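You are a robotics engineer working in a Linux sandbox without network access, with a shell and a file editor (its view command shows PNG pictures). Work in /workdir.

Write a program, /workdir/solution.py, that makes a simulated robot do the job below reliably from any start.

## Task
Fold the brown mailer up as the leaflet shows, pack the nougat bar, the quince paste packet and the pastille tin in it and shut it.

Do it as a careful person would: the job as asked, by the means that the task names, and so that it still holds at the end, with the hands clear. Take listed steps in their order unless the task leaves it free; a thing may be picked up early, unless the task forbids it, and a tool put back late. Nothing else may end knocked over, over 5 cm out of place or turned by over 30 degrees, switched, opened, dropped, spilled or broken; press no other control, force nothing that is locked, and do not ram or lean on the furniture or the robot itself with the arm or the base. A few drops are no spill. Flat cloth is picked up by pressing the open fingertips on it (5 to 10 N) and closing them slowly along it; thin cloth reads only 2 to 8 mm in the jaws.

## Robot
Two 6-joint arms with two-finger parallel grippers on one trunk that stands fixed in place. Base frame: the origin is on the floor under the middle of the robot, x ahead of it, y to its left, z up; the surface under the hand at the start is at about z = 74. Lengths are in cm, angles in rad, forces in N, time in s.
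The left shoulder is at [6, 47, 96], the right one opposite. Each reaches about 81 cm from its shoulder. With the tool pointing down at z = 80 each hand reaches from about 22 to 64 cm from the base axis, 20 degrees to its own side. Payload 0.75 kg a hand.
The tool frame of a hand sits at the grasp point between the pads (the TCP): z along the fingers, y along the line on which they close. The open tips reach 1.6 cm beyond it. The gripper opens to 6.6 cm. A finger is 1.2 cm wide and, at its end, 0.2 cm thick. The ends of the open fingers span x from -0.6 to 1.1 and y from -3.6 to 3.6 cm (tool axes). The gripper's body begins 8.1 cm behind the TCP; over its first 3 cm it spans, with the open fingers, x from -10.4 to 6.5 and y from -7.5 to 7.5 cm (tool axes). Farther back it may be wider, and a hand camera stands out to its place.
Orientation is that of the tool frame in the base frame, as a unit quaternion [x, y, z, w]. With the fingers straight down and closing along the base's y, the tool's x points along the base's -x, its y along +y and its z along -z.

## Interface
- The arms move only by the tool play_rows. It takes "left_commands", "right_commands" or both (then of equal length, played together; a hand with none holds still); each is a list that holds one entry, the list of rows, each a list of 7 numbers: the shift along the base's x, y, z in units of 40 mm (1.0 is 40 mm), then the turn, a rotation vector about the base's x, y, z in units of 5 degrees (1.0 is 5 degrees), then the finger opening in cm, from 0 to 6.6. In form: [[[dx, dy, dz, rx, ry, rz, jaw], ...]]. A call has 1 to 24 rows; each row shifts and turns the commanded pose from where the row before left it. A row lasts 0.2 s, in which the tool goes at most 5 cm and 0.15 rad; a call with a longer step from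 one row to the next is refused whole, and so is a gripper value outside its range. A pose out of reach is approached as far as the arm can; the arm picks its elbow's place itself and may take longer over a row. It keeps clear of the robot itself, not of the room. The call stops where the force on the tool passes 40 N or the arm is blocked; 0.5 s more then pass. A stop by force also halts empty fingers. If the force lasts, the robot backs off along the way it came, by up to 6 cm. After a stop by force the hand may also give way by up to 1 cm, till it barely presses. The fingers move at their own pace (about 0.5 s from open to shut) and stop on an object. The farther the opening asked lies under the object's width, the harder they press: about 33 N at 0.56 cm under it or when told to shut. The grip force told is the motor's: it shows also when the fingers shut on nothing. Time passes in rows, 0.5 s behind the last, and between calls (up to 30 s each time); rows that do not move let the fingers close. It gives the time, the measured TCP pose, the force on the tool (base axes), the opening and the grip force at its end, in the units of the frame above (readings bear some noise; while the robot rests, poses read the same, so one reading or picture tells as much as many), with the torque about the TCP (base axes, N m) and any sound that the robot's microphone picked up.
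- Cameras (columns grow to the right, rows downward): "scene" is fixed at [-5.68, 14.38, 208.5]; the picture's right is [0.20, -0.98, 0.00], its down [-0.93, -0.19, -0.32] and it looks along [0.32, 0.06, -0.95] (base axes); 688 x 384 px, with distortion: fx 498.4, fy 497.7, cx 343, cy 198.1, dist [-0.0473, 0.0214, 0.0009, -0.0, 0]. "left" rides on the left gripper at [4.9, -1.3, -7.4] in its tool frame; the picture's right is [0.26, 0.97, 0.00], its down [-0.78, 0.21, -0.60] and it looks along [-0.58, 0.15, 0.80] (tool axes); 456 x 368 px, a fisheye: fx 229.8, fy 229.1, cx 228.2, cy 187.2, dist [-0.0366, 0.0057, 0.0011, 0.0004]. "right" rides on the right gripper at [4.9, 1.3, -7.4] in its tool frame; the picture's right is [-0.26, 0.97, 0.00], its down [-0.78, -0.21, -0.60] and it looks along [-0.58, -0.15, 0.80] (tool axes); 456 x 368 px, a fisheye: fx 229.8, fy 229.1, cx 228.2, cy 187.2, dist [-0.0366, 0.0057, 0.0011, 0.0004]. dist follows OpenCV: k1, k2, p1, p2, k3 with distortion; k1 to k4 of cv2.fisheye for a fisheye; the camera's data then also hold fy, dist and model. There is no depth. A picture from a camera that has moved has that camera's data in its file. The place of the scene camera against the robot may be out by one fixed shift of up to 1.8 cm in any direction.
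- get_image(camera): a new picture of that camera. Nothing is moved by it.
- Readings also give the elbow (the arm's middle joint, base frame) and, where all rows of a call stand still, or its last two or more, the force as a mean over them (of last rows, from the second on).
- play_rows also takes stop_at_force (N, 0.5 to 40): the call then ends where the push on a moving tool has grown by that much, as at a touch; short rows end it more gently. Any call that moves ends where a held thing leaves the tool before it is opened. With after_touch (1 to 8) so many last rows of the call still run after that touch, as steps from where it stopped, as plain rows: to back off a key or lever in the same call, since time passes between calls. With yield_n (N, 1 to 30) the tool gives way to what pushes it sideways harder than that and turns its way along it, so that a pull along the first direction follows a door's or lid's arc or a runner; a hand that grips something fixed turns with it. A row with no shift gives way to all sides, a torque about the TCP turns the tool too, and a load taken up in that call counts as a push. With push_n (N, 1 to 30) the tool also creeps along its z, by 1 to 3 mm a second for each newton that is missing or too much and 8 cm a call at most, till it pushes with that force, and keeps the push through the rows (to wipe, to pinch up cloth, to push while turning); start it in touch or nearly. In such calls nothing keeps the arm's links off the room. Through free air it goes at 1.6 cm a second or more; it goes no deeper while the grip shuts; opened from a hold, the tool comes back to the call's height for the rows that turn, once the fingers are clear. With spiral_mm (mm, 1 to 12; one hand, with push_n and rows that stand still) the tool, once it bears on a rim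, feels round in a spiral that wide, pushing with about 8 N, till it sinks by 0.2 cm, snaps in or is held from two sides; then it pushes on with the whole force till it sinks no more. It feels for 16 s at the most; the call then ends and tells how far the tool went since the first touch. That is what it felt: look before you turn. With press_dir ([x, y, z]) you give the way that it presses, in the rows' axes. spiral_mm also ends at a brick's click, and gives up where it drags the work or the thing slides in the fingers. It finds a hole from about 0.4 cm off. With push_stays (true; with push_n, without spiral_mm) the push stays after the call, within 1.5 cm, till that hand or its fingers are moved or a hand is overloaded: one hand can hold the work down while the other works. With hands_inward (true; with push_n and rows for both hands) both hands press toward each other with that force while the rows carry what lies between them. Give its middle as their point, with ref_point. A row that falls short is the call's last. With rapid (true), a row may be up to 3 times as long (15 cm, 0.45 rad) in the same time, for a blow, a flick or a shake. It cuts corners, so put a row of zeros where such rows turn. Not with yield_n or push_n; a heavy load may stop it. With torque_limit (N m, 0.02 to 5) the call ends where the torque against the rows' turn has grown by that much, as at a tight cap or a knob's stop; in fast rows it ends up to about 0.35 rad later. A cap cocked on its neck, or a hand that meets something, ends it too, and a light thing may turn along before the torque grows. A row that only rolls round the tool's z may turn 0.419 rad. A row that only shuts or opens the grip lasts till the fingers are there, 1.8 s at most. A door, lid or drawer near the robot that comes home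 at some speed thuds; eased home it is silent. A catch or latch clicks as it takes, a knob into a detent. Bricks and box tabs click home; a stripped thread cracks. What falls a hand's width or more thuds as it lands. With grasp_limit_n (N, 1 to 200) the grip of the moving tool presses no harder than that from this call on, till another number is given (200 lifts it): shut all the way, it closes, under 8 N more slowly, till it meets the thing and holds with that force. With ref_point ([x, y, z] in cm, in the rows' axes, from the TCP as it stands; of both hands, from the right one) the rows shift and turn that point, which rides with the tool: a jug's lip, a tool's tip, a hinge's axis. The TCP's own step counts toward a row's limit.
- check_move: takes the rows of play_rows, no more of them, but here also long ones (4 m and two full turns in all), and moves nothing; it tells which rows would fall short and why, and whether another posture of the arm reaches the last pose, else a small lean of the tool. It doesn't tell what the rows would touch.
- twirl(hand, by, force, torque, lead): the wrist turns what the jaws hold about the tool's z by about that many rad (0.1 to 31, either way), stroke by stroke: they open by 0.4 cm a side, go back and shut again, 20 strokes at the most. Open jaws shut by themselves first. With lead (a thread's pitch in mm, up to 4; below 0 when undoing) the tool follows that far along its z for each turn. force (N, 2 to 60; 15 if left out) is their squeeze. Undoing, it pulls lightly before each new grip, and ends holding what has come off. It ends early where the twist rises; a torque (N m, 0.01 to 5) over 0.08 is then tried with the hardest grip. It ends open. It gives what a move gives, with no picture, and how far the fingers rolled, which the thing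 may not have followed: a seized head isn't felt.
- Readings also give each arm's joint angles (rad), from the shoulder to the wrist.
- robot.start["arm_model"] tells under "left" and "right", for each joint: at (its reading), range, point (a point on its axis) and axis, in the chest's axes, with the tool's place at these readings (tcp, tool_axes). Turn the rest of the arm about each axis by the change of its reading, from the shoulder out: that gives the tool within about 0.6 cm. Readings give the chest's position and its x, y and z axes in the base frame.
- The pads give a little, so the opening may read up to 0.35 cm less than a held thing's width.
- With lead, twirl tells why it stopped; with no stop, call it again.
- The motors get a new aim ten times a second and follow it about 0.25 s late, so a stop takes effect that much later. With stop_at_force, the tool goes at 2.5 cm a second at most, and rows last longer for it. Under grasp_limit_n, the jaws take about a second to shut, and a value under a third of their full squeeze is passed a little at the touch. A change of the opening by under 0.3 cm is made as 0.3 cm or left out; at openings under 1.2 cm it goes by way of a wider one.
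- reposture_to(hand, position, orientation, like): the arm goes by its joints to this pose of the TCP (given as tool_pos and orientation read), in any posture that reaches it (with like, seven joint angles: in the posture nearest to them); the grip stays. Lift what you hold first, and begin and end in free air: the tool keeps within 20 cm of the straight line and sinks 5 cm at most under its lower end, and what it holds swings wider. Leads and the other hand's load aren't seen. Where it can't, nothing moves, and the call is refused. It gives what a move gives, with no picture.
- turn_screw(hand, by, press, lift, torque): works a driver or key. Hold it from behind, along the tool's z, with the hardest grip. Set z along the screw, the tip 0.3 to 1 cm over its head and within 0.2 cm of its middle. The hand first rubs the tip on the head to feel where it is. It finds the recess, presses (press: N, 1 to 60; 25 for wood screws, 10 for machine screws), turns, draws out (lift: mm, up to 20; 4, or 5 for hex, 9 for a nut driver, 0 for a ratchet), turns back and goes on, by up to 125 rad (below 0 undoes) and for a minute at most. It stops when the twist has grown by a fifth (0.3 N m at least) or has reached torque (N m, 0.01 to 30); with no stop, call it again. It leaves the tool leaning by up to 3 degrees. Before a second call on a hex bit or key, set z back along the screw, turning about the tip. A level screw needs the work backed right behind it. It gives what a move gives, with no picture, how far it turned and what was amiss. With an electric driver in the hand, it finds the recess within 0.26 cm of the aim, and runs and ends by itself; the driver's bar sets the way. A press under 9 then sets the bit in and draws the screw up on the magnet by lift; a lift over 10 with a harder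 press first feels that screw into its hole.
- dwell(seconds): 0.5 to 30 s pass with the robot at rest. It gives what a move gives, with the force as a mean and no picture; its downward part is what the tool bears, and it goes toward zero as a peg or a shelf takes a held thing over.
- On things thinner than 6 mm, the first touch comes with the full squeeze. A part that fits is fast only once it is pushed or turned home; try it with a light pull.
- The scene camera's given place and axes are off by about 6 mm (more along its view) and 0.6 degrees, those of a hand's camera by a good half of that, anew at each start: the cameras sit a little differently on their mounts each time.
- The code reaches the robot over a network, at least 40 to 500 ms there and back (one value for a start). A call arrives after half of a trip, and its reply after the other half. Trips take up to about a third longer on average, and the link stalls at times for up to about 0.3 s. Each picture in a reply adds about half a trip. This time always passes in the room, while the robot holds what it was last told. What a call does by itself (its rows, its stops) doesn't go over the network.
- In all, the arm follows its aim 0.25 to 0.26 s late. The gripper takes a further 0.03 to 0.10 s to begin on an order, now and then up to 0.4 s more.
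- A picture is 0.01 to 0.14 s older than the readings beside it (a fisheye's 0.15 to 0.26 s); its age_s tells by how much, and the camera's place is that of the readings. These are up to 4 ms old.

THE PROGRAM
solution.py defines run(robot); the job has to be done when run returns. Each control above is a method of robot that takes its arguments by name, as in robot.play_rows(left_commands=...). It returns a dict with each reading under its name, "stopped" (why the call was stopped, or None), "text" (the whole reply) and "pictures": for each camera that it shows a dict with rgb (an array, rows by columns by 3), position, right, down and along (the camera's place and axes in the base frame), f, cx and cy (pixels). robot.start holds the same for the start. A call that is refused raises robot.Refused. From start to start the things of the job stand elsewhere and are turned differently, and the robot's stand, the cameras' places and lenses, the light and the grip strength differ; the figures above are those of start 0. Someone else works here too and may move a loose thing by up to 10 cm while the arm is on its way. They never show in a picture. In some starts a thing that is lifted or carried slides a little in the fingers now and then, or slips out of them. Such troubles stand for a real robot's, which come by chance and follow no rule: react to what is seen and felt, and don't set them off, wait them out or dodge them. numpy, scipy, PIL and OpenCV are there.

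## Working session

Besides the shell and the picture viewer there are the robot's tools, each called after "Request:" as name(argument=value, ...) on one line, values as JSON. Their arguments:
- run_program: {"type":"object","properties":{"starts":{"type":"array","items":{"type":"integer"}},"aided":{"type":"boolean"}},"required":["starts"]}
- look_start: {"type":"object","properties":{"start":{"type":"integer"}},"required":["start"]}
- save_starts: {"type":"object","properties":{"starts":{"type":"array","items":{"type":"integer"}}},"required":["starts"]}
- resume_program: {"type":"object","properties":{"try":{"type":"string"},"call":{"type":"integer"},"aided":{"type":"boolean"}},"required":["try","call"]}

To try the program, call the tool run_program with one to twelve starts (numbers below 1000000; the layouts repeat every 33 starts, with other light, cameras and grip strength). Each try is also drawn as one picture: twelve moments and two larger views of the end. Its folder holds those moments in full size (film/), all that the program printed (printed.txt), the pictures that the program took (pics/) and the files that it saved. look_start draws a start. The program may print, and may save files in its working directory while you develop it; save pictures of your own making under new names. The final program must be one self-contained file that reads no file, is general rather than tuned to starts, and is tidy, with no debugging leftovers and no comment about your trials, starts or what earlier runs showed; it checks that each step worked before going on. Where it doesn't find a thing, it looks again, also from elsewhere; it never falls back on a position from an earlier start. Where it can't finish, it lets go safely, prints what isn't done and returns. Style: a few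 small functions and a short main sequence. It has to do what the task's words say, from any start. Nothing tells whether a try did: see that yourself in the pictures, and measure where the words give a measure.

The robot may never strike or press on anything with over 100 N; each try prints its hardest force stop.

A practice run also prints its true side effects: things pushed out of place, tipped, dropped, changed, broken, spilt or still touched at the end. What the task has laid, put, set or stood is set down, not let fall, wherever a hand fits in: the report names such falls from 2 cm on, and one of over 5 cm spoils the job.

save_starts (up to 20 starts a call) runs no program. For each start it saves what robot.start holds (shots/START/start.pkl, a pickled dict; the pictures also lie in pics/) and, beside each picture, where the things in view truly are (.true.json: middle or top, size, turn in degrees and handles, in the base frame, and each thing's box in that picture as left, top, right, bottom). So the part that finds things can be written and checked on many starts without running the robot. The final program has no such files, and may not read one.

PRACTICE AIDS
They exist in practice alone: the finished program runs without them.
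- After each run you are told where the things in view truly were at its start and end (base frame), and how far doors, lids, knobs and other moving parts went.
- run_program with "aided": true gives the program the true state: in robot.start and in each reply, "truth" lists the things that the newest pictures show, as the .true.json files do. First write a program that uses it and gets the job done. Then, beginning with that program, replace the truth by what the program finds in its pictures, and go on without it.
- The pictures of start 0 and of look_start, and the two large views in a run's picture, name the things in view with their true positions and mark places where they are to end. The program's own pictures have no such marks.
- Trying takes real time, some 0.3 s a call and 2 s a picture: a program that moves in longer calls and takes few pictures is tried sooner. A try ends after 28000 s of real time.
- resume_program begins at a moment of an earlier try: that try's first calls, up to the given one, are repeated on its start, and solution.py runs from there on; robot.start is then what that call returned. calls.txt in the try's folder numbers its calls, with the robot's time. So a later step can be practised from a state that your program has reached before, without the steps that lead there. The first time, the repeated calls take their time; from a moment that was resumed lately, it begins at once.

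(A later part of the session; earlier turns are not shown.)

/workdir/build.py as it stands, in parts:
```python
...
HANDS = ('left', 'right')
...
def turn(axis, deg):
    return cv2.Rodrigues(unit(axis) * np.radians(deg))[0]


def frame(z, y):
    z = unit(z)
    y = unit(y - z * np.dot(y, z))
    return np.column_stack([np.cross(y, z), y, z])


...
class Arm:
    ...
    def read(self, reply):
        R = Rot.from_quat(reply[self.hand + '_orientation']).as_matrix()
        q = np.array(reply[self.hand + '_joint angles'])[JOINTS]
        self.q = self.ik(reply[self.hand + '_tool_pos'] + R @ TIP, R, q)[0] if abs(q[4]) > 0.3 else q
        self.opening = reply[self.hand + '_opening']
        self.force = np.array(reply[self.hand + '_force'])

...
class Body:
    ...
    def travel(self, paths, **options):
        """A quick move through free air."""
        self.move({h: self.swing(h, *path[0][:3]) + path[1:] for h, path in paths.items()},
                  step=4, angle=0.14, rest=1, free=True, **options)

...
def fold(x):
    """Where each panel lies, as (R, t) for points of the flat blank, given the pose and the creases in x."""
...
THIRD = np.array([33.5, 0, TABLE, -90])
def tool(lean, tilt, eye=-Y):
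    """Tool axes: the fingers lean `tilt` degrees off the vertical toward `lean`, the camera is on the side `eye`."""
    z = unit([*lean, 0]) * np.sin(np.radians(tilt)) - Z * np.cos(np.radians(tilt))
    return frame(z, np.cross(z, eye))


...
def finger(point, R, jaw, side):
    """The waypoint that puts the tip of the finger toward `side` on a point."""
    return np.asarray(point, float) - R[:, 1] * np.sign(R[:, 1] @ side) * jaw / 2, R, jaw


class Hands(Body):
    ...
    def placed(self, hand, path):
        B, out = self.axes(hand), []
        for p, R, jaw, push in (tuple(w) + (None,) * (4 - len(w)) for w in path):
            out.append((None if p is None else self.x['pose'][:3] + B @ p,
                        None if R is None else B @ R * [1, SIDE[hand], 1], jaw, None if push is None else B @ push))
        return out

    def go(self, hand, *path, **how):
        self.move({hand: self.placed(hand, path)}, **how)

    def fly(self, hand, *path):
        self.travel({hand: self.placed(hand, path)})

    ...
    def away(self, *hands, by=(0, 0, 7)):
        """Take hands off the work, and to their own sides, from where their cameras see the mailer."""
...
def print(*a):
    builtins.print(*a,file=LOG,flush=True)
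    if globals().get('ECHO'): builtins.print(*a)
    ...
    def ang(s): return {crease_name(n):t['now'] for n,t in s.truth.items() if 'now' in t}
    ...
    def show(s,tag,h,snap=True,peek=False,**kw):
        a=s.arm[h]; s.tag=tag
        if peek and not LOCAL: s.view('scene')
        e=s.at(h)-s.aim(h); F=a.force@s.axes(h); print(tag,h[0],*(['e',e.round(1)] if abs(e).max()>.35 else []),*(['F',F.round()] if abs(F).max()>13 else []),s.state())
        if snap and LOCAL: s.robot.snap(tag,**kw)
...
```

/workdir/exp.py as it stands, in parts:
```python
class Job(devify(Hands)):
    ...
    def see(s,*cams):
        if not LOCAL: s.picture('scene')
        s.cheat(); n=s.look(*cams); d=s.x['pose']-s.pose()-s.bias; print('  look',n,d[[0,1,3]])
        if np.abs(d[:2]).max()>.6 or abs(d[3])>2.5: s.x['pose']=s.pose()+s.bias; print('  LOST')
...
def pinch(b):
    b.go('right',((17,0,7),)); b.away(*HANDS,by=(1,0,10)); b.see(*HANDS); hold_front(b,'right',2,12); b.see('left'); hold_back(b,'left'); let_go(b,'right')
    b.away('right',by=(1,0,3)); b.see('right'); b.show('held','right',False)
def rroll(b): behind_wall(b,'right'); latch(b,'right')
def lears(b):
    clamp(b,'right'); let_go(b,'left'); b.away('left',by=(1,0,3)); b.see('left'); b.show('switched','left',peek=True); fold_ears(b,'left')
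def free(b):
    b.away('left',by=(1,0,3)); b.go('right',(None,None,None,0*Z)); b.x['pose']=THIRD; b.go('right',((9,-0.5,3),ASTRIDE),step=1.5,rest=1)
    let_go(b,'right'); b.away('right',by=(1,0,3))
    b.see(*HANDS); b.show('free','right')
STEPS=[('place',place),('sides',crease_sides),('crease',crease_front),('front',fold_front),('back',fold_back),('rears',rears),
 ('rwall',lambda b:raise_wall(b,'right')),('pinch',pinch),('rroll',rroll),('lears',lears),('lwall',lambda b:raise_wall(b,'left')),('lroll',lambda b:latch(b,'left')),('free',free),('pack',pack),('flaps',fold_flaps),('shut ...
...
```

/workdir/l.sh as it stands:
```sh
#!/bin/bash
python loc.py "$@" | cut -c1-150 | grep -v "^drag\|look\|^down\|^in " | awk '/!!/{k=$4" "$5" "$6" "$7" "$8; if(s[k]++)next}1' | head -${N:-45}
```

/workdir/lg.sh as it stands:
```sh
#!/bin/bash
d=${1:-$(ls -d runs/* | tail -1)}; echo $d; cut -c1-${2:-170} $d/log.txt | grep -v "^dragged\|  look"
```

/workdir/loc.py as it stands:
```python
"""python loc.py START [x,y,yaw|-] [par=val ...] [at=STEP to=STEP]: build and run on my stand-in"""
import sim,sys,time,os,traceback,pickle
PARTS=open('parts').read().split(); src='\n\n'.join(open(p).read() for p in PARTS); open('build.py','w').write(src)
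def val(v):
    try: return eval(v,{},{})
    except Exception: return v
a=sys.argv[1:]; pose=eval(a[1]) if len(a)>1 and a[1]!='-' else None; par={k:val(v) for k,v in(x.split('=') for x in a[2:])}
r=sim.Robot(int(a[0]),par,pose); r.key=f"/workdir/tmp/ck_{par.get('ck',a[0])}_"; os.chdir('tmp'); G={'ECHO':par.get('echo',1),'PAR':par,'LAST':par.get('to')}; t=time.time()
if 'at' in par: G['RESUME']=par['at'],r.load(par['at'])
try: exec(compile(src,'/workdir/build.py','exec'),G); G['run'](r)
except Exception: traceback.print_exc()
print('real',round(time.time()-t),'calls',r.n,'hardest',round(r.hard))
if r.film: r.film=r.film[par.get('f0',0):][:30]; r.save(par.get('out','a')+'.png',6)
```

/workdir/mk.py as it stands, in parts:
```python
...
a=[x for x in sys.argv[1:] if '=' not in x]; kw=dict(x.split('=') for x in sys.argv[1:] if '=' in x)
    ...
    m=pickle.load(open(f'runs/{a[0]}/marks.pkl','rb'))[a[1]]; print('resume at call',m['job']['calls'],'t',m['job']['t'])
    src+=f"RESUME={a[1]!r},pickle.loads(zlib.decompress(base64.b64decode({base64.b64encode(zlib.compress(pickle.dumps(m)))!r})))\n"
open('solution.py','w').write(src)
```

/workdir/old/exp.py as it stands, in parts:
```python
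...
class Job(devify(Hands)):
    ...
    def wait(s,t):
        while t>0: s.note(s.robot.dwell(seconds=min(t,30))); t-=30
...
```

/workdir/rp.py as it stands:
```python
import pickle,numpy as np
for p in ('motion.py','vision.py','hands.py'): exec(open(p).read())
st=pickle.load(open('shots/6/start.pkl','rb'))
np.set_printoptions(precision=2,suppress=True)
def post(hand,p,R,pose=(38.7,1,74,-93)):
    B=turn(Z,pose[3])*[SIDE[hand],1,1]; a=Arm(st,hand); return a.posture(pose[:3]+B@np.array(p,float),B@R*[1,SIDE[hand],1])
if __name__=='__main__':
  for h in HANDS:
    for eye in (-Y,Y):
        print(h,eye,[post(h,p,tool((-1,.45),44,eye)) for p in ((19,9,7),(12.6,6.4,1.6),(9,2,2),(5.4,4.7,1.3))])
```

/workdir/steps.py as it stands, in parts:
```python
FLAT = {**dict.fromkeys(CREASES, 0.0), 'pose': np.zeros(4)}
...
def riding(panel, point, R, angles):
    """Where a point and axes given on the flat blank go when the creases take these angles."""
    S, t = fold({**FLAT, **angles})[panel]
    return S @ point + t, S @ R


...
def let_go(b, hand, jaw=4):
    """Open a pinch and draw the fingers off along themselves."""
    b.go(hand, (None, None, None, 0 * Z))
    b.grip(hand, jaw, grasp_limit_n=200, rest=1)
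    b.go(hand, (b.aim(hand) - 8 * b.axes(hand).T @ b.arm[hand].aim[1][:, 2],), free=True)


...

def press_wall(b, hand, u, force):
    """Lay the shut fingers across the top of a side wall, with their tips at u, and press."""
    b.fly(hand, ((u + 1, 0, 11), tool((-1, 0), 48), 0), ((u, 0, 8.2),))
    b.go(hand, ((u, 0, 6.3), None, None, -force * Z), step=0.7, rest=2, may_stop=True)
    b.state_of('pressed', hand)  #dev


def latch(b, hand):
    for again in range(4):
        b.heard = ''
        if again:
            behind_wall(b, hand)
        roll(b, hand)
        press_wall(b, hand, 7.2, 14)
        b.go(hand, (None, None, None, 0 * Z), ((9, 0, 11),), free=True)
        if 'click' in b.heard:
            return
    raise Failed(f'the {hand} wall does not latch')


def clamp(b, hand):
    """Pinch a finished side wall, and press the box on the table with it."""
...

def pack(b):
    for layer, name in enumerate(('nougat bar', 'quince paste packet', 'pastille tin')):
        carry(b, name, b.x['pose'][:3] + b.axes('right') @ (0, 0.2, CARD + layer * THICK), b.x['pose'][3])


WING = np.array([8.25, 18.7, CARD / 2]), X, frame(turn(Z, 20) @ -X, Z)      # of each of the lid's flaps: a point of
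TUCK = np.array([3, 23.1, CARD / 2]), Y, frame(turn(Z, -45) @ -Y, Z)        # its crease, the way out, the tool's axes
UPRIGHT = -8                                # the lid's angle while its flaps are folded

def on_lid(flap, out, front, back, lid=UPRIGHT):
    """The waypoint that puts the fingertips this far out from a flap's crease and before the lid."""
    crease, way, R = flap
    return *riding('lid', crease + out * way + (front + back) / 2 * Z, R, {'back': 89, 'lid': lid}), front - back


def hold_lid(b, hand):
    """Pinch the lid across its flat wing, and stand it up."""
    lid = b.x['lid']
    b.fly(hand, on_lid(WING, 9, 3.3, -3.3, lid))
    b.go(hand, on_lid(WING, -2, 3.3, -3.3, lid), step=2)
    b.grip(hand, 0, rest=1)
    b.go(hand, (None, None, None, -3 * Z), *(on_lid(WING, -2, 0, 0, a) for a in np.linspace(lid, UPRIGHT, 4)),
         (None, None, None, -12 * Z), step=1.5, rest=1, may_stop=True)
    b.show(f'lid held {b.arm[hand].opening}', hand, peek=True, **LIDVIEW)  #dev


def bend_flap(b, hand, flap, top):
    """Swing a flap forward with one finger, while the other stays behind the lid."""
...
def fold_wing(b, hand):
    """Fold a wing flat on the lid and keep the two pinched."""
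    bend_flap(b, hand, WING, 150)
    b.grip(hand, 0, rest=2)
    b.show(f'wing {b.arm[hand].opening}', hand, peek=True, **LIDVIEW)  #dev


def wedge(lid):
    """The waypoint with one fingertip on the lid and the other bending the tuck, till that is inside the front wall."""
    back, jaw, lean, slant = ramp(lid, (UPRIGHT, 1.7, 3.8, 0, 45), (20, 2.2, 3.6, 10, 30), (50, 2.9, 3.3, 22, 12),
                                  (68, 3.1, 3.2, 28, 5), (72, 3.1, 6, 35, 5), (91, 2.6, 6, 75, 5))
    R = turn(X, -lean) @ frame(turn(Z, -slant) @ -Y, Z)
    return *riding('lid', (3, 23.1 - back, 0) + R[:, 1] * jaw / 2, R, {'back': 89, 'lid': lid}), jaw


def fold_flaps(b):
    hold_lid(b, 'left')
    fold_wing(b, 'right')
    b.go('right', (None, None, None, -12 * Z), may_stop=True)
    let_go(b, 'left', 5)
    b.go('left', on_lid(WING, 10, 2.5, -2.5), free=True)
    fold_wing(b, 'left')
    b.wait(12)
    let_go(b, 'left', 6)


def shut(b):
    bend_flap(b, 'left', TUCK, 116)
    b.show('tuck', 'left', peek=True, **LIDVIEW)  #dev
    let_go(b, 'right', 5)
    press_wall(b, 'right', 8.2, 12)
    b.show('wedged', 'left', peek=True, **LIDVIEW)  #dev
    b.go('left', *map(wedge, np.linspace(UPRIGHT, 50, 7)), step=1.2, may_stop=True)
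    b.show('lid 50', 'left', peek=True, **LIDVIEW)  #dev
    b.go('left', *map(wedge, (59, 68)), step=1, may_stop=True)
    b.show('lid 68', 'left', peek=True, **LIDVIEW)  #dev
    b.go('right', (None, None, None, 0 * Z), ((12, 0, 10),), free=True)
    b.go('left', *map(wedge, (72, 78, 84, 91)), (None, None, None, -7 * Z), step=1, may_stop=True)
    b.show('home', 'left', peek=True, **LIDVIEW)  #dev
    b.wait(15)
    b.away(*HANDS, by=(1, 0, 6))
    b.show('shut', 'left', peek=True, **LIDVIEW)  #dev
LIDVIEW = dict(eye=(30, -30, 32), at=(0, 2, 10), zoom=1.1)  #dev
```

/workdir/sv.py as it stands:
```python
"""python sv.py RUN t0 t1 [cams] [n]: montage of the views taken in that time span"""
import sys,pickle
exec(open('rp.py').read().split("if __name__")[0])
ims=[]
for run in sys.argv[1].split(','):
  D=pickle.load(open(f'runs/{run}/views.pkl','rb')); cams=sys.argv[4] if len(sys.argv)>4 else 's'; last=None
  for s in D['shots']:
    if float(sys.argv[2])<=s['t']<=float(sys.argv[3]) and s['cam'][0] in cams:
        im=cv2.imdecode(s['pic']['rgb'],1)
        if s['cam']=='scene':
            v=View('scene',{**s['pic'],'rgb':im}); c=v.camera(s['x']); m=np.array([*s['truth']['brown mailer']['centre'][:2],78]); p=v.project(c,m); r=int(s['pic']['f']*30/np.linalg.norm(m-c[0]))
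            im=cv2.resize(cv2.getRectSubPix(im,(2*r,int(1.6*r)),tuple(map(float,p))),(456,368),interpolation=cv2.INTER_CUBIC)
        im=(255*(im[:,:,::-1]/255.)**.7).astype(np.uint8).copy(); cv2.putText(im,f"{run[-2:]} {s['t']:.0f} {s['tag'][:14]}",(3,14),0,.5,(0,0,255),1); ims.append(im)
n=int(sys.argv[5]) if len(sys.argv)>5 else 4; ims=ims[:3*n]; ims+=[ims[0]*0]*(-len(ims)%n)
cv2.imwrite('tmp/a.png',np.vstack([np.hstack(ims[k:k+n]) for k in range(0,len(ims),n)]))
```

View /workdir/tmp/a.png

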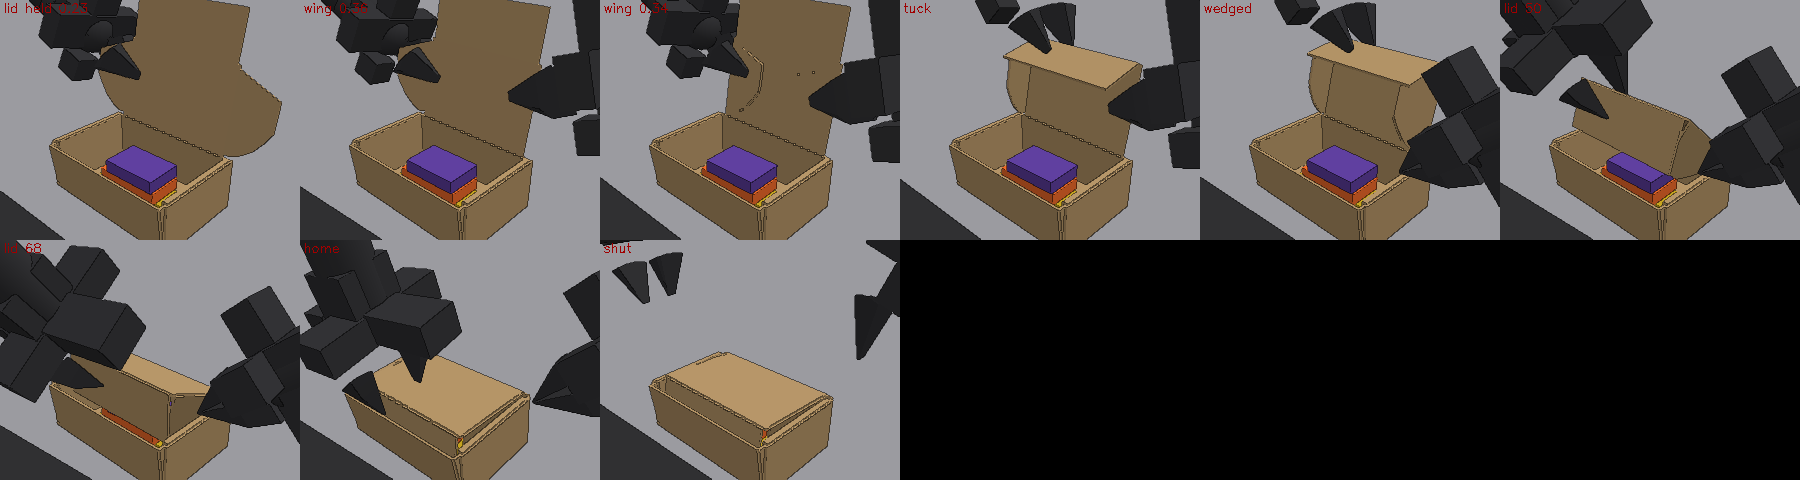

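```bash
cd /workdir; python - <<'E'
s=open('mk.py').read()
s=s.replace("src='\\n\\n'.join","name=kw.pop('as',a[1] if a else None)\nsrc='\\n\\n'.join").replace("RESUME={a[1]!r}","RESUME={name!r}")
open('mk.py','w').write(s)
s=open('steps.py').read()
s=s.replace('''def press_wall(b, hand, u, force):''','''def press_wall(b, hand, u, v, force):''').replace("((u + 1, 0, 11), tool((-1, 0), 48), 0), ((u, 0, 8.2),))","((u + 1, v, 11), tool((-1, 0), 48), 0), ((u, v, 8.2),))").replace("((u, 0, 6.3), None, None, -force * Z)","((u, v, 6.3), None, None, -force * Z)")
s=s.replace("press_wall(b, hand, 7.2, 14)","press_wall(b, hand, 7.2, 0, 14)").replace("press_wall(b, 'right', 8.2, 12)","press_wall(b, 'right', 8.2, -2.5, 12)").replace("((12, 0, 10),), free=True)","((13, -2.5, 10),), free=True)")
s=s.replace('''def pack(b):
''','''def pack(b):
    b.see(*HANDS)
''')
s=s.replace('''def fold_flaps(b):
''','''def fold_flaps(b):
    b.travel({h: b.placed(h, [((17, -1, 14), tool((-1, 0), 22), 6.6)]) for h in HANDS})
    b.see(*HANDS)
    b.show('packed', 'left')  #dev
''')
s=s.replace('''    b.show('shut', 'left', peek=True, **LIDVIEW)  #dev
''','''    b.see(*HANDS)
    b.show('shut', 'left', peek=True, **LIDVIEW)  #dev
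    b.wait(20); b.show('later', 'left', peek=True, **LIDVIEW); print(b.ang())  #dev
''')
open('steps.py','w').write(s)
s=open('exp.py').read()
s=s.replace("def free(b):\n","def free(b):\n    if b.arm['right'].opening>3: clamp(b,'right')\n")
s=s.replace("    b.see(*HANDS); b.show('free','right')\n","    b.show('free','right')\n")
open('exp.py','w').write(s)
E
cat mk.py | head -8; N=70 ./l.sh 26 - at=pack ck=t; python mk.py 037_start40 last as=free; tail -5 runs/037_start40/log.txt | cut -c1-200; tail -3 runs/037_start40/calls.txt | cut -c1-150
```

```text
"""python mk.py [RUN STEP] [to=STEP] [NAME=val]: write solution.py (dev build), to be resumed from that run's mark"""
import sys,pickle,base64,zlib
a=[x for x in sys.argv[1:] if '=' not in x]; kw=dict(x.split('=') for x in sys.argv[1:] if '=' in x)
name=kw.pop('as',a[1] if a else None)
src='\n\n'.join(open(p).read() for p in open('parts').read().split())+f"\nLAST={kw.pop('to',None)!r}\n"+''.join(f'{k}={v}\n' for k,v in kw.items())
if a:
    m=pickle.load(open(f'runs/{a[0]}/marks.pkl','rb'))[a[1]]; print('resume at call',m['job']['calls'],'t',m['job']['t'])
    src+=f"RESUME={name!r},pickle.loads(zlib.decompress(base64.b64decode({base64.b64encode(zlib.compress(pickle.dumps(m)))!r})))\n"
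== pack 246 494
  good nougat bar left [24.71 37.11 74.45] 155.65890502929688 (array([24.7 , 36.95,  0.  ]), 156.16126251220703, np.float64(0.26558074951172017)) [24.
   !! call 11: near left eye / platform 2
gripped 3.6 l F [ 3.  2. 15.]  
set [33.2, -0.4, 75.1] [33.23 -0.17 74.27] l  
  good quince paste packet right [ 49.   -22.8   74.45] 0.0 (array([ 48.8, -22.8,   0. ]), 180.0, np.float64(0.10000000000000053)) [48.6, -22.9, 74.8]
gripped 4.5 r  Lw=8
set [33.2, -0.1, 76.7] [33.23 -0.17 75.87] r  
  good pastille tin left [45.41 44.95 74.45] 3.3664605617523193 (array([45.38, 45.18,  0.  ]), 5.710593223571777, np.float64(0.2557815551757816)) [45.
gripped 4.8 l  
set [33.2, -0.5, 78.3] [33.23 -0.17 77.47] l  
== flaps 295 598
packed l  
lid held 0.24 l e [ 0.  -0.1 -0.5]  B=91 lid=-11 Lw=4
   !! call 60: left link4 touches left wing
wing 0.36 r box[ 0.5 -0.5  3.3] Rw=178 Lw=10
wing 0.34 l box[ 1.   0.1 -0.8] B=88 lid=-8 Lw=178
== shut 320 660
tuck l e [-0.2  0.   0.7] box[ 0.9  0.1 -0.2] lid=-12 tuck=113 Lw=106
pressed 0 z6.8 r e [-0.  -0.   0.5] F [10. -8. 29.] box[ 1.3 -0.2  2.1] B=91 lid=-16 Rt=87 Ri=90 Rw=107
wedged l e [-0.3  0.2  0.7] box[ 1.3 -0.2  2.1] 
lid 50 l e [-0.4 -0.3  0.7] F [16. -9. 11.] box[ 1.  -0.   3.7] B=83 lid=53
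lid 68 l e [-0.4 -0.4  0.3] F [14. -6.  9.] box[ 0.7 -0.   4.9] lid=73
   !! call 84: near left rail / platform 2
home l e [-0.3  0.3  1. ] F [12. -5. 21.] box[1.5 0.1 3.1]t7 lid=93 tuck=84
shut l  Rt=84 Lt=84 Ri=93 Li=93
later l  
{'front': 82.86249258583103, 'back': 83.23883936640641, 'lid': 91.83927809298449, 'tuck': 84.84678396138109, 'right outer': 89.2478810228658, 'left ou
== last 338 730
time 729.5
real 77 calls 89 hardest 36
resume at call 328 t 570.2
== free 319 562
  look 1669 [-0.03 -0.1  -0.14]
free r  
== last 328 570
time 570.2
326 570.7 s get_image
327 571.0 s get_image
328 571.3 s get_image
```

Request:
resume_program(try="037_start40", call=328, aided=true)

```text
start 40: the program ran to its end; ended at 846 s after 120 calls; force stops 0; side effects: none; picture: runs/038_start40/film.png
truly, at the start (base frame, cm): brown mailer middle [29.0, 13.3, 74.1], turned -61.0 degrees; nougat bar middle [36.5, 42.9, 74.8], turned -31.0 degrees; brown mailer inside top [29.4, 13.5, 74.3], turned -61.0 degrees; quince paste packet middle [35.9, -23.2, 74.8], turned 156.0 degrees; pastille tin middle [35.1, 57.7, 74.8], turned 106.0 degrees; brown mailer right front ear middle [26.9, -1.0, 74.1], turned to -0.0 degrees (shut 90.0, open 0.0); brown mailer right outer wall middle [35.1, 2.2, 74.1], turned to -0.0 degrees (shut 90.0, open 0.0); brown mailer front wall middle [21.2, 9.0, 74.1], turned to 0.0 degrees (shut 90.0, open 0.0); brown mailer right wall top middle [36.8, -0.9, 74.1], turned to 0.0 degrees (shut 90.0, open 0.0); brown mailer right inner wall middle [38.5, -4.0, 74.1], turned to 0.0 degrees (shut 90.0, open 0.0); brown mailer right back ear middle [42.2, 7.4, 74.1], turned to 0.0 degrees (shut 90.0, open 0.0); brown mailer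 back wall middle [36.8, 17.6, 74.1], turned to -0.0 degrees (shut 90.0, open 0.0); brown mailer left front ear middle [15.8, 19.2, 74.1], turned to -0.0 degrees (shut 90.0, open 0.0); brown mailer left outer wall middle [23.0, 24.3, 74.1], turned to -0.0 degrees (shut 90.0, open 0.0); brown mailer right lid wing middle [49.6, 12.5, 74.1], turned to 0.0 degrees (shut 90.0, open 0.0); brown mailer left back ear middle [31.2, 27.6, 74.1], turned to 0.0 degrees (shut 90.0, open 0.0)
truly, at the end (base frame, cm): brown mailer middle [35.1, 1.3, 74.1], turned -103.0 degrees; nougat bar middle [34.8, 1.3, 75.1], turned 75.0 degrees; brown mailer inside top [35.5, 1.2, 74.3], turned -103.0 degrees; quince paste packet middle [34.7, 0.6, 76.7], turned -104.0 degrees; pastille tin middle [35.0, 0.9, 78.3], turned -103.0 degrees; brown mailer left lid wing middle [36.6, 8.9, 81.9], turned to 103.0 degrees (shut 90.0, open 0.0); brown mailer left wall top middle [37.2, 10.1, 80.6], turned to 92.8 degrees (shut 90.0, open 0.0); brown mailer right wall top middle [33.0, -7.4, 80.6], turned to 92.2 degrees (shut 90.0, open 0.0); brown mailer right lid wing middle [33.1, -6.1, 81.9], turned to 103.1 degrees (shut 90.0, open 0.0); brown mailer left outer wall middle [37.2, 10.4, 77.4], turned to 89.6 degrees (shut 90.0, open 0.0); brown mailer right outer wall middle [32.9, -7.8, 77.4], turned to 89.6 degrees (shut 90.0, open 0.0); brown mailer tuck flap middle [29.1, 2.7, 85.9], turned to 56.3 degrees (shut 90.0, open 0.0); brown mailer right inner wall middle [33.1, -7.1, 77.4], turned to 87.1 degrees (shut 90.0, open 0.0); brown mailer lid middle [36.1, 1.1, 83.8], turned to 54.3 degrees (shut 90.0, open 0.0); brown mailer front wall middle [29.6, 2.6, 77.4], turned to 90.8 degrees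 (shut 90.0, open 0.0); brown mailer back wall middle [40.6, 0.0, 77.4], turned to 90.7 degrees (shut 90.0, open 0.0)
truly, parts that move: brown mailer right front ear turns from 90 (shut) to 0 (open) degrees: -0 at the start, -0 to 90.1 on the way, 89.5 at the end; brown mailer right outer wall turns from 90 (shut) to 0 (open) degrees: -0 at the start, -0 to 90.4 on the way, 89.6 at the end; brown mailer front wall turns from 90 (shut) to 0 (open) degrees: 0 at the start, 0 to 92.4 on the way, 90.8 at the end; brown mailer right wall top turns from 90 (shut) to 0 (open) degrees: 0 at the start, 0 to 94.1 on the way, 92.2 at the end; brown mailer right inner wall turns from 90 (shut) to 0 (open) degrees: 0 at the start, 0 to 110.8 on the way, 87.1 at the end; brown mailer right back ear turns from 90 (shut) to 0 (open) degrees: 0 at the start, 0 to 90.1 on the way, 89.5 at the end; brown mailer back wall turns from 90 (shut) to 0 (open) degrees: -0 at the start, -0 to 92.4 on the way, 90.7 at the end; brown mailer left front ear turns from 90 (shut) to 0 (open) degrees: -0 at the start, -13.7 to 161.6 on the way, 89.5 at the end
```

```bash
cd /workdir; ./lg.sh "" 190
```

```text
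runs/038_start40
== free 328 570
clamped 0.84 z2.9 r F [-16.   9.  18.]  F=89 Rt=94 Ri=87
free r  
== pack 342 593
  good nougat bar left [36.99 43.22 74.45] 149.7435646057129 (array([37.16, 43.14,  0.  ]), 149.9314193725586, np.float64(0.23479042053222665)) [36.5, 42.9, 74.8] -31.0 [ 0.59 -0.12  0.    0
gripped 3.51 l  
set [33.0, 0.2, 75.1] [33.65 -0.12 74.27] l  
  good quince paste packet right [ 47.92 -25.51  74.45] 152.10273361206055 (array([ 47.68, -25.64,   0.  ]), 153.43495178222656, np.float64(0.17213592529296928)) [46.9, -25.6, 74.8] -28.0 [ 
gripped 4.41 r  
set [33.0, -0.4, 76.7] [33.65 -0.12 75.87] r e [ 0.6 -0.1 -0.1]  
  good pastille tin left [35.63 58.37 74.45] 106.6992416381836 (array([35.87, 58.03,  0.  ]), 106.38954162597656, np.float64(0.27583389282226634)) [35.1, 57.7, 74.8] 106.0 [ 0.59 -0.12  0.  
gripped 4.76 l  
set [33.1, 0.2, 78.3] [33.65 -0.12 77.47] l  
== flaps 392 705
packed l e [ 0.1 -0.1  1.2]  
lid held 0.2 l F [-5.  9. 16.]  lid=-11
wing 0.63 r e [ 0.1 -0.  -0.4] box[ 0.2 -0.3  2.7] Rw=172
wing 0.69 l e [ 0.   0.  -0.4] box[ 0.4 -0.2  1.7] B=91 Lw=172
== shut 421 771
tuck l e [-0.  -0.1  0.8] box[ 0.3 -0.2  2.7] Lw=103 tuck=114
pressed 0.0 z4.8 r e [ 1.1 -0.3 -1.5] box[ 0.9 -0.9  8.7] Rt=92 Ri=87 Rw=106 lid=-14
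wedged l e [-0.1 -0.2  0.7] box[ 0.9 -0.9  8.7] 
  STOP stopped in row 13 (left hand): the held thing left the tool; the commanded pose is now the
lid 50 l box[-0.8 -0.2  9.7] lid=51 tuck=102
lid 68 l box[-1.6  0.   9.7] lid=70 tuck=92
home l e [0.2 0.5 0.5] F [-6.  3. 14.] box[-1.9 -0.5  8.7] Rw=103 lid=87 tuck=46
shut l  lid=54 tuck=56
later l  
{'right front ear': 89.5, 'right outer': 89.6, 'front': 90.8, 'right top': 92.2, 'right inner': 87.1, 'right back ear': 89.5, 'back': 90.8, 'left front ear': 89.5, 'left outer': 89.6, 'right
== last 448 845
time 845.3
```

```bash
cd /workdir; python sv.py 038_start40 700 850 s 4; cp tmp/a.png tmp/b.png; python sv.py 038_start40 590 850 lr 4; grep -n "TEXT\|STOP" runs/038_start40/log.txt | cut -c1-400
```

```text
25:  STOP stopped in row 13 (left hand): the held thing left the tool; the commanded pose is now the
```

View /workdir/tmp/b.png

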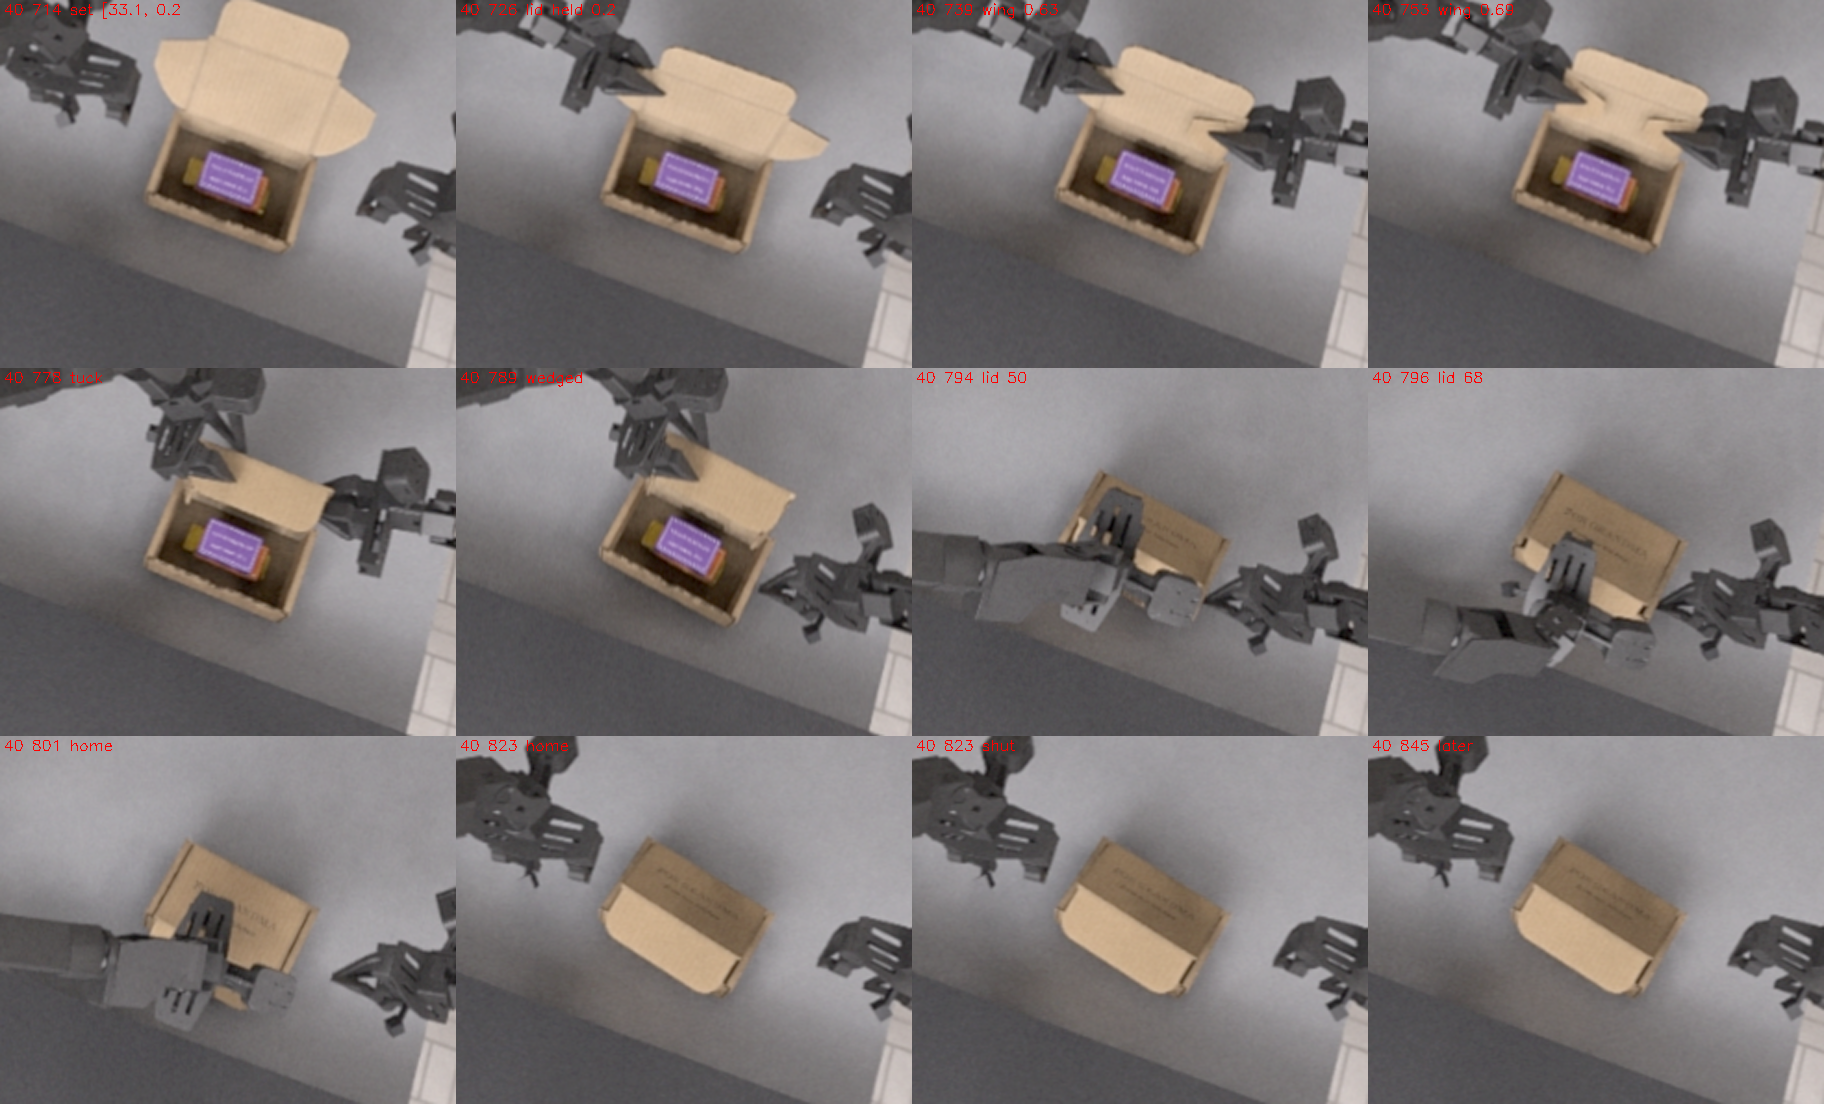

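View /workdir/runs/038_start40/film.png

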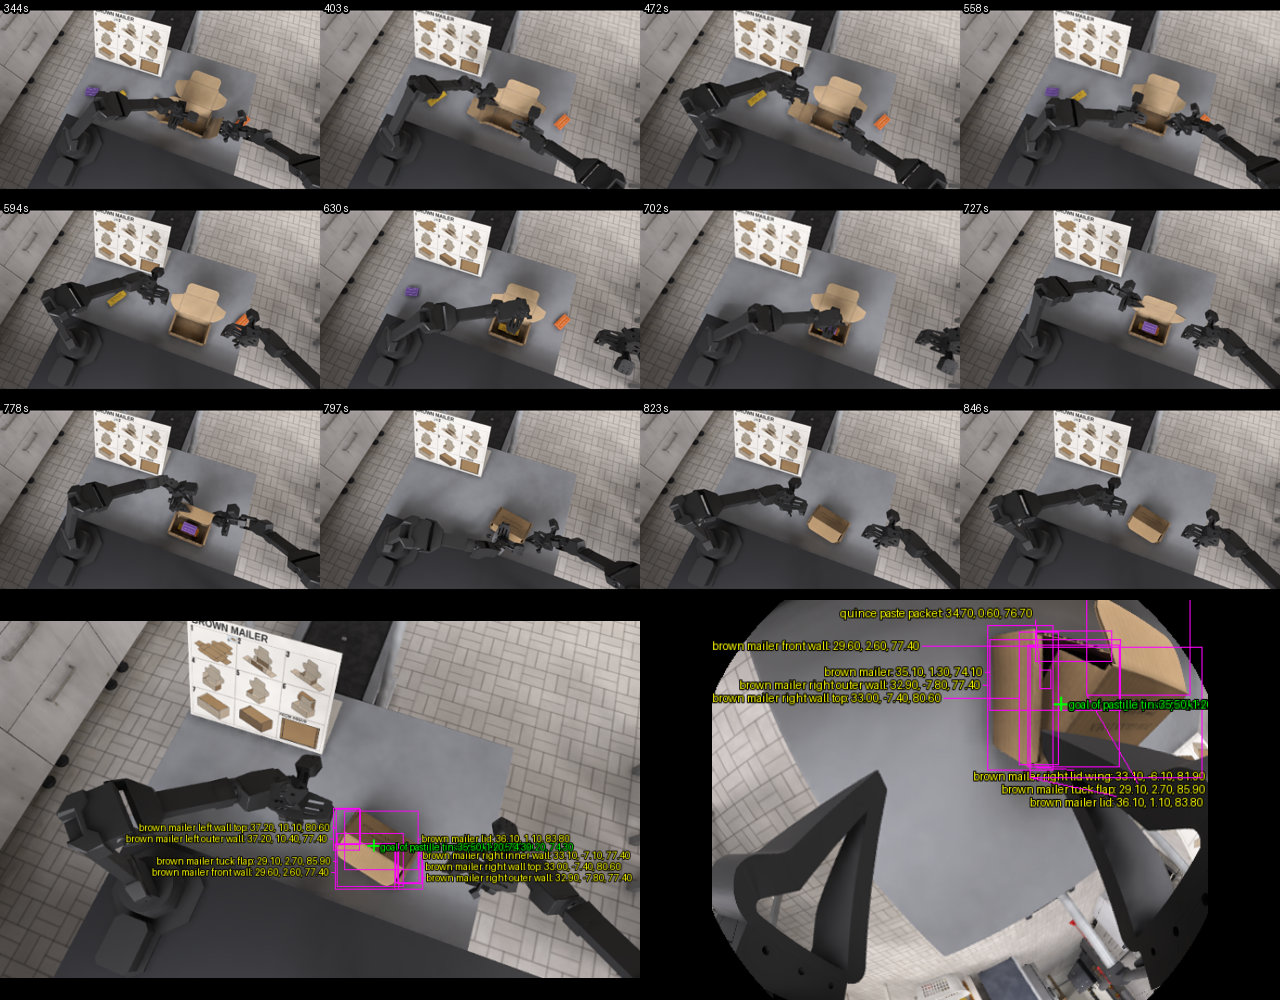

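```bash
cd /workdir
python - <<'E'
s=open('steps.py').read()
i=s.index("def wedge(lid)")
s=s[:i]+'''def fold_flaps(b):
    b.travel({h: b.placed(h, [((17, -1, 14), tool((-1, 0), 22), 6.6)]) for h in HANDS})
    b.see(*HANDS)
    b.show('packed', 'left')  #dev
    hold_lid(b, 'left')
    fold_wing(b, 'right')
    b.go('right', (None, None, None, -12 * Z), may_stop=True)
    let_go(b, 'left', 5)
    b.go('left', on_lid(WING, 10, 2.5, -2.5), free=True)
    fold_wing(b, 'left')
    b.wait(12)
    let_go(b, 'left', 6)
    bend_flap(b, 'left', TUCK, 108)
    b.show('tuck', 'left', peek=True, **LIDVIEW)  #dev
    b.go('left', on_lid(TUCK, 3, 3, -0.6), on_lid(TUCK, 8, 3, -0.6), free=True)
    b.away('left', by=(3, 0, 2))
    b.go('right', (None, None, None, -3 * Z), *(on_lid(WING, -2, 0, 0, a) for a in (UPRIGHT, 10, 28, 46)), rest=3, may_stop=True)
    b.show('forward', 'right', peek=True, **LIDVIEW)  #dev
    b.go('right', on_lid(WING, -2, 0, 0, 20))
    let_go(b, 'right', 6)
    b.away('right', by=(2, 0, 1))


def wedge(lid, tuck, off=0):
    """The waypoint that puts one fingertip on the lid and the other on its tuck."""
    place = fold({**FLAT, 'back': 90, 'lid': lid, 'tuck': tuck})
    P, Q = (place[n][0] @ (3, v, 0) + place[n][1] for n, v in (('lid', 20.1), ('tuck', 26.4)))
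    R = turn(Q - P, -10) @ frame(np.cross(X, Q - P), Q - P)
    return (P + Q) / 2 - off * R[:, 2], R, np.linalg.norm(Q - P)


def pressing_lid(lid, pitch):
    """The waypoint that puts the rear one of the open fingers on the lid."""
    point, _ = riding('lid', (3, 20.1, 0), np.eye(3), {'back': 90, 'lid': lid})
    return finger(point, turn(X, pitch) @ tool((-1, 0), 10, X), 6, Y)


def shut(b):
    b.see(*HANDS)
    b.show('ready', 'left', **LIDVIEW)  #dev
    press_wall(b, 'right', 7.7, -2.5, 15)
    b.see('left')
    lid, tuck = b.x['lid'], b.x['tuck']
    b.fly('left', wedge(lid, tuck, 8))
    b.go('left', wedge(lid, tuck, 1), wedge(max(lid, 44), tuck), *(wedge(max(lid, 47), a) for a in np.linspace(tuck, TAU, 4)),
         step=1.2, may_stop=True)
    b.show('wedged', 'left', peek=True, **LIDVIEW)  #dev
    b.go('left', wedge(57, TAU), wedge(66, TAU), step=1, may_stop=True)
    b.show('lid 66', 'left', peek=True, **LIDVIEW)  #dev
    b.go('right', (None, None, None, 0 * Z), ((13, -2.5, 10),), free=True)
    b.go('left', pressing_lid(68, 25), pressing_lid(80, 18), pressing_lid(91, 10), (None, None, None, -7 * Z), step=1, may_stop=True)
    b.show('home', 'left', peek=True, **LIDVIEW)  #dev
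    b.wait(15)
    b.away(*HANDS, by=(1, 0, 6))
    b.see(*HANDS)
    b.show('shut', 'left', peek=True, **LIDVIEW)  #dev
    b.wait(10); b.show('later', 'left', peek=True, **LIDVIEW); print(b.ang())  #dev
LIDVIEW = dict(eye=(30, -30, 32), at=(0, 2, 10), zoom=1.1)  #dev
TAU = 119
'''
s=s.replace("{'back': 89, 'lid': lid}","{'back': 90, 'lid': lid}")
open('steps.py','w').write(s)
E
N=70 ./l.sh 26 - at=flaps ck=t
```

```text
== flaps 295 598
packed l  
lid held 0.24 l e [ 0.1  0.  -0.6]  B=91 lid=-10 Lw=4
   !! call 10: left link4 touches left wing
wing 0.36 r box[ 0.5 -0.5  3.4] Rw=178 Lw=9
wing 0.34 l box[ 1.1 -0.  -0.6] Lw=178
tuck l e [-0.1  0.1  0.6] box[ 0.6 -0.2  2.5] tuck=105 Lw=106
FAILED the right hand cannot reach [36. -6. 87.] 0.0 [ 0.65  0.48  2.15  2.16  0.91 -3.1 ]
failed r e [ 0.4 -0.4 -1.7] box[ 0.6 -0.2  2.5] tuck=55
time 675.1
real 34 calls 29 hardest 25
```

View /workdir/tmp/a.png

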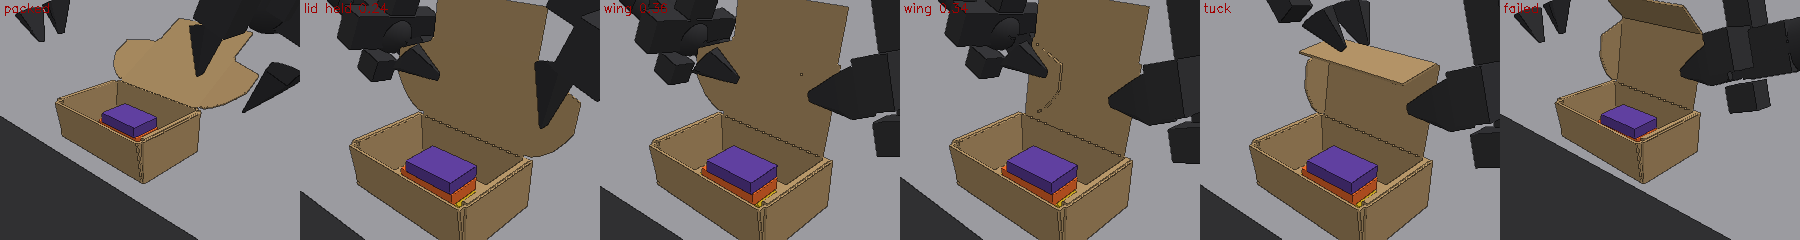

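```bash
cd /workdir; sed -i 's/frame(turn(Z, 20) @ -X, Z)      #/frame(turn(Z, 20) @ -X, -Z)     #/; s/^UPRIGHT = -8 /UPRIGHT = -3 /' steps.py; sed -i "s/(None, None, None, -12 \* Z), step=1.5, rest=1, may_stop=True)/(None, None, None, -9 * Z), step=1.5, rest=1, may_stop=True)/; s/b.go('right', (None, None, None, -12 \* Z), may_stop=True)/b.go('right', (None, None, None, -9 * Z), may_stop=True)/" steps.py;  N=70 ./l.sh 26 - at=flaps ck=t
```

```text
== flaps 295 598
packed l  
lid held 0.24 l e [ 0.1  0.1 -0.5]  B=91 lid=-5 Lw=4
   !! call 11: left link4 touches left wing
wing 0.35 r box[ 0.5 -0.5  3.4] Rw=178 Lw=8
wing 0.35 l box[ 1.  -0.  -0.5] Lw=178
tuck l e [-0.1  0.1  0.6] box[ 0.5 -0.2  3.9] tuck=105 Lw=106
forward r e [ 0.2 -0.1 -0.6] box[0.2 1.1 5.7]t3 lid=43 tuck=54
== shut 334 697
ready l  lid=14 Rw=107
pressed 0 z6.6 r F [ 9. -7. 31.]  Rt=87 Ri=90
FAILED the left hand cannot reach [42.  4. 96.]
failed r F [ 9. -7. 31.]  
time 703.3
real 42 calls 45 hardest 36
```

View /workdir/tmp/a.png

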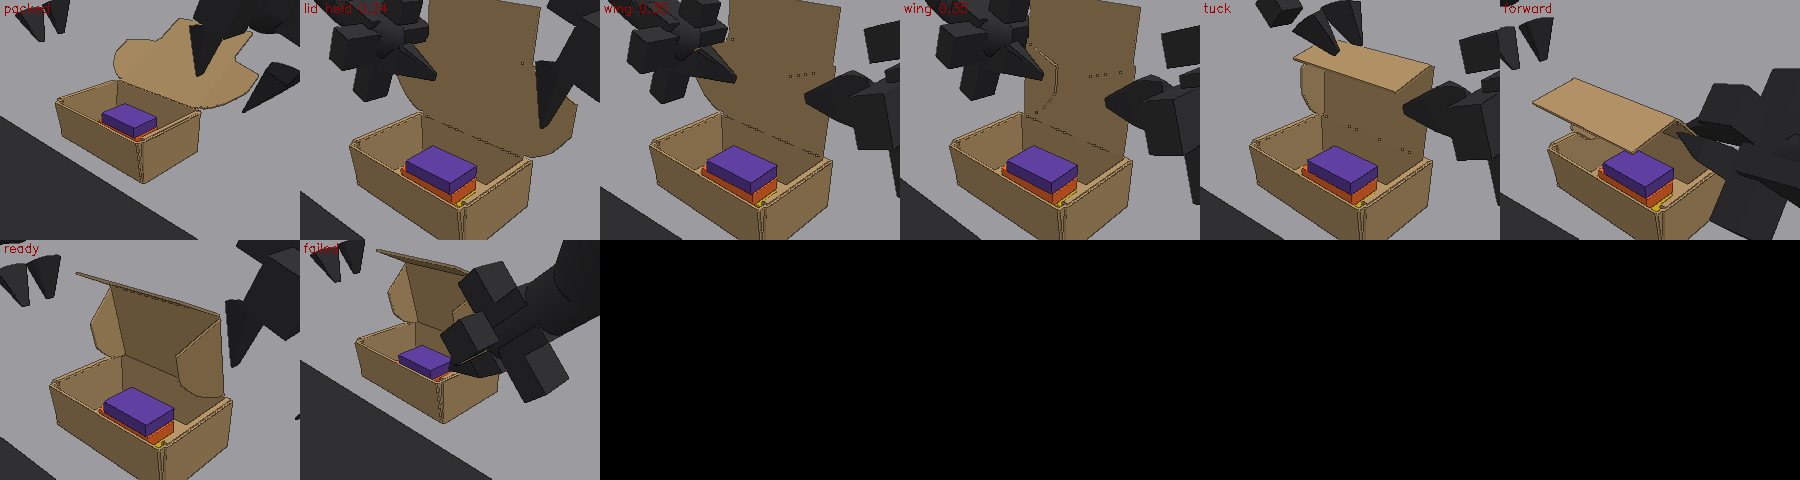

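```bash
cd /workdir; sed -i 's/R = turn(Q - P, -10) @ frame/R = turn(Q - P, *ramp(lid, (10, -38), (55, -10))) @ frame/; s/wedge(lid, tuck, 8))/wedge(lid, tuck, 6))/' steps.py;  N=70 ./l.sh 26 - at=shut ck=t
```

```text
== shut 334 697
ready l  lid=14 Rw=107
pressed 0 z6.6 r F [ 9. -7. 31.]  Rt=87 Ri=90
wedged l  B=83 lid=58 tuck=104
lid 66 l  lid=76 tuck=99
home l box[-0.3  0.3  2.4] lid=97 tuck=82
shut l  
later l  
{'front': 83.12266557810162, 'back': 84.32542776614623, 'lid': 96.914638627542, 'tuck': 81.69644397073718, 'right outer': 89.23684809804378, 'left out
== last 353 750
time 749.7
real 20 calls 17 hardest 36
```

View /workdir/tmp/a.png

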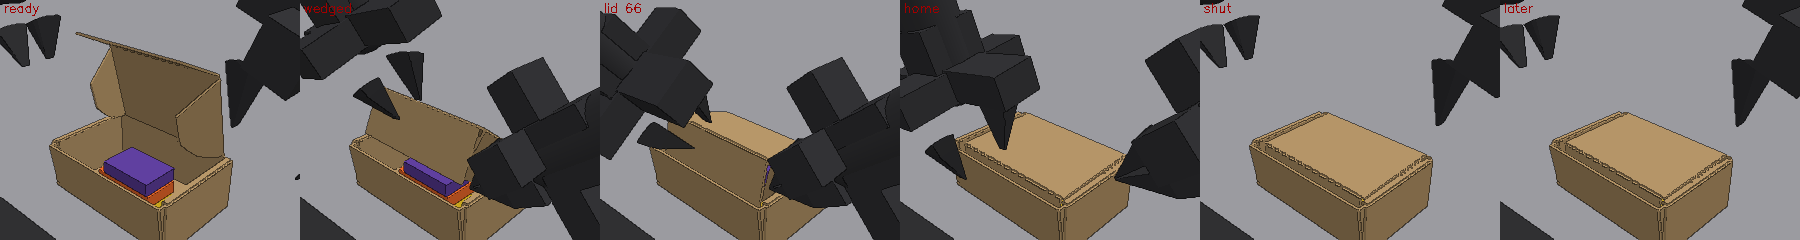

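```bash
cd /workdir; python - <<'E'
s=open('steps.py').read()
s=s.replace("place = fold({**FLAT, 'back': 90, 'lid': lid, 'tuck': tuck})","place = fold({**FLAT, 'back': 89, 'lid': lid, 'tuck': tuck})")
s=s.replace("def shut(b):\n    b.see(*HANDS)\n","def tuck_in(b, TAU):\n")
s=s.replace("TAU = 119\n","""

def shut(b):
    b.see(*HANDS)
    for top in (120, 128, 135):
        tuck_in(b, top)
        if b.x['lid'] > 80:
            return
""")
open('steps.py','w').write(s)
E
N=70 ./l.sh 26 - at=shut ck=t | tail -4; python mk.py 038_start40 flaps
```

```text
{'front': 83.12324558144778, 'back': 84.52385824240616, 'lid': 96.70782316049335, 'tuck': 81.9187297574795, 'right outer': 89.23811952579281, 'left ou
== last 353 750
time 749.7
real 15 calls 17 hardest 36
resume at call 392 t 705.2
```

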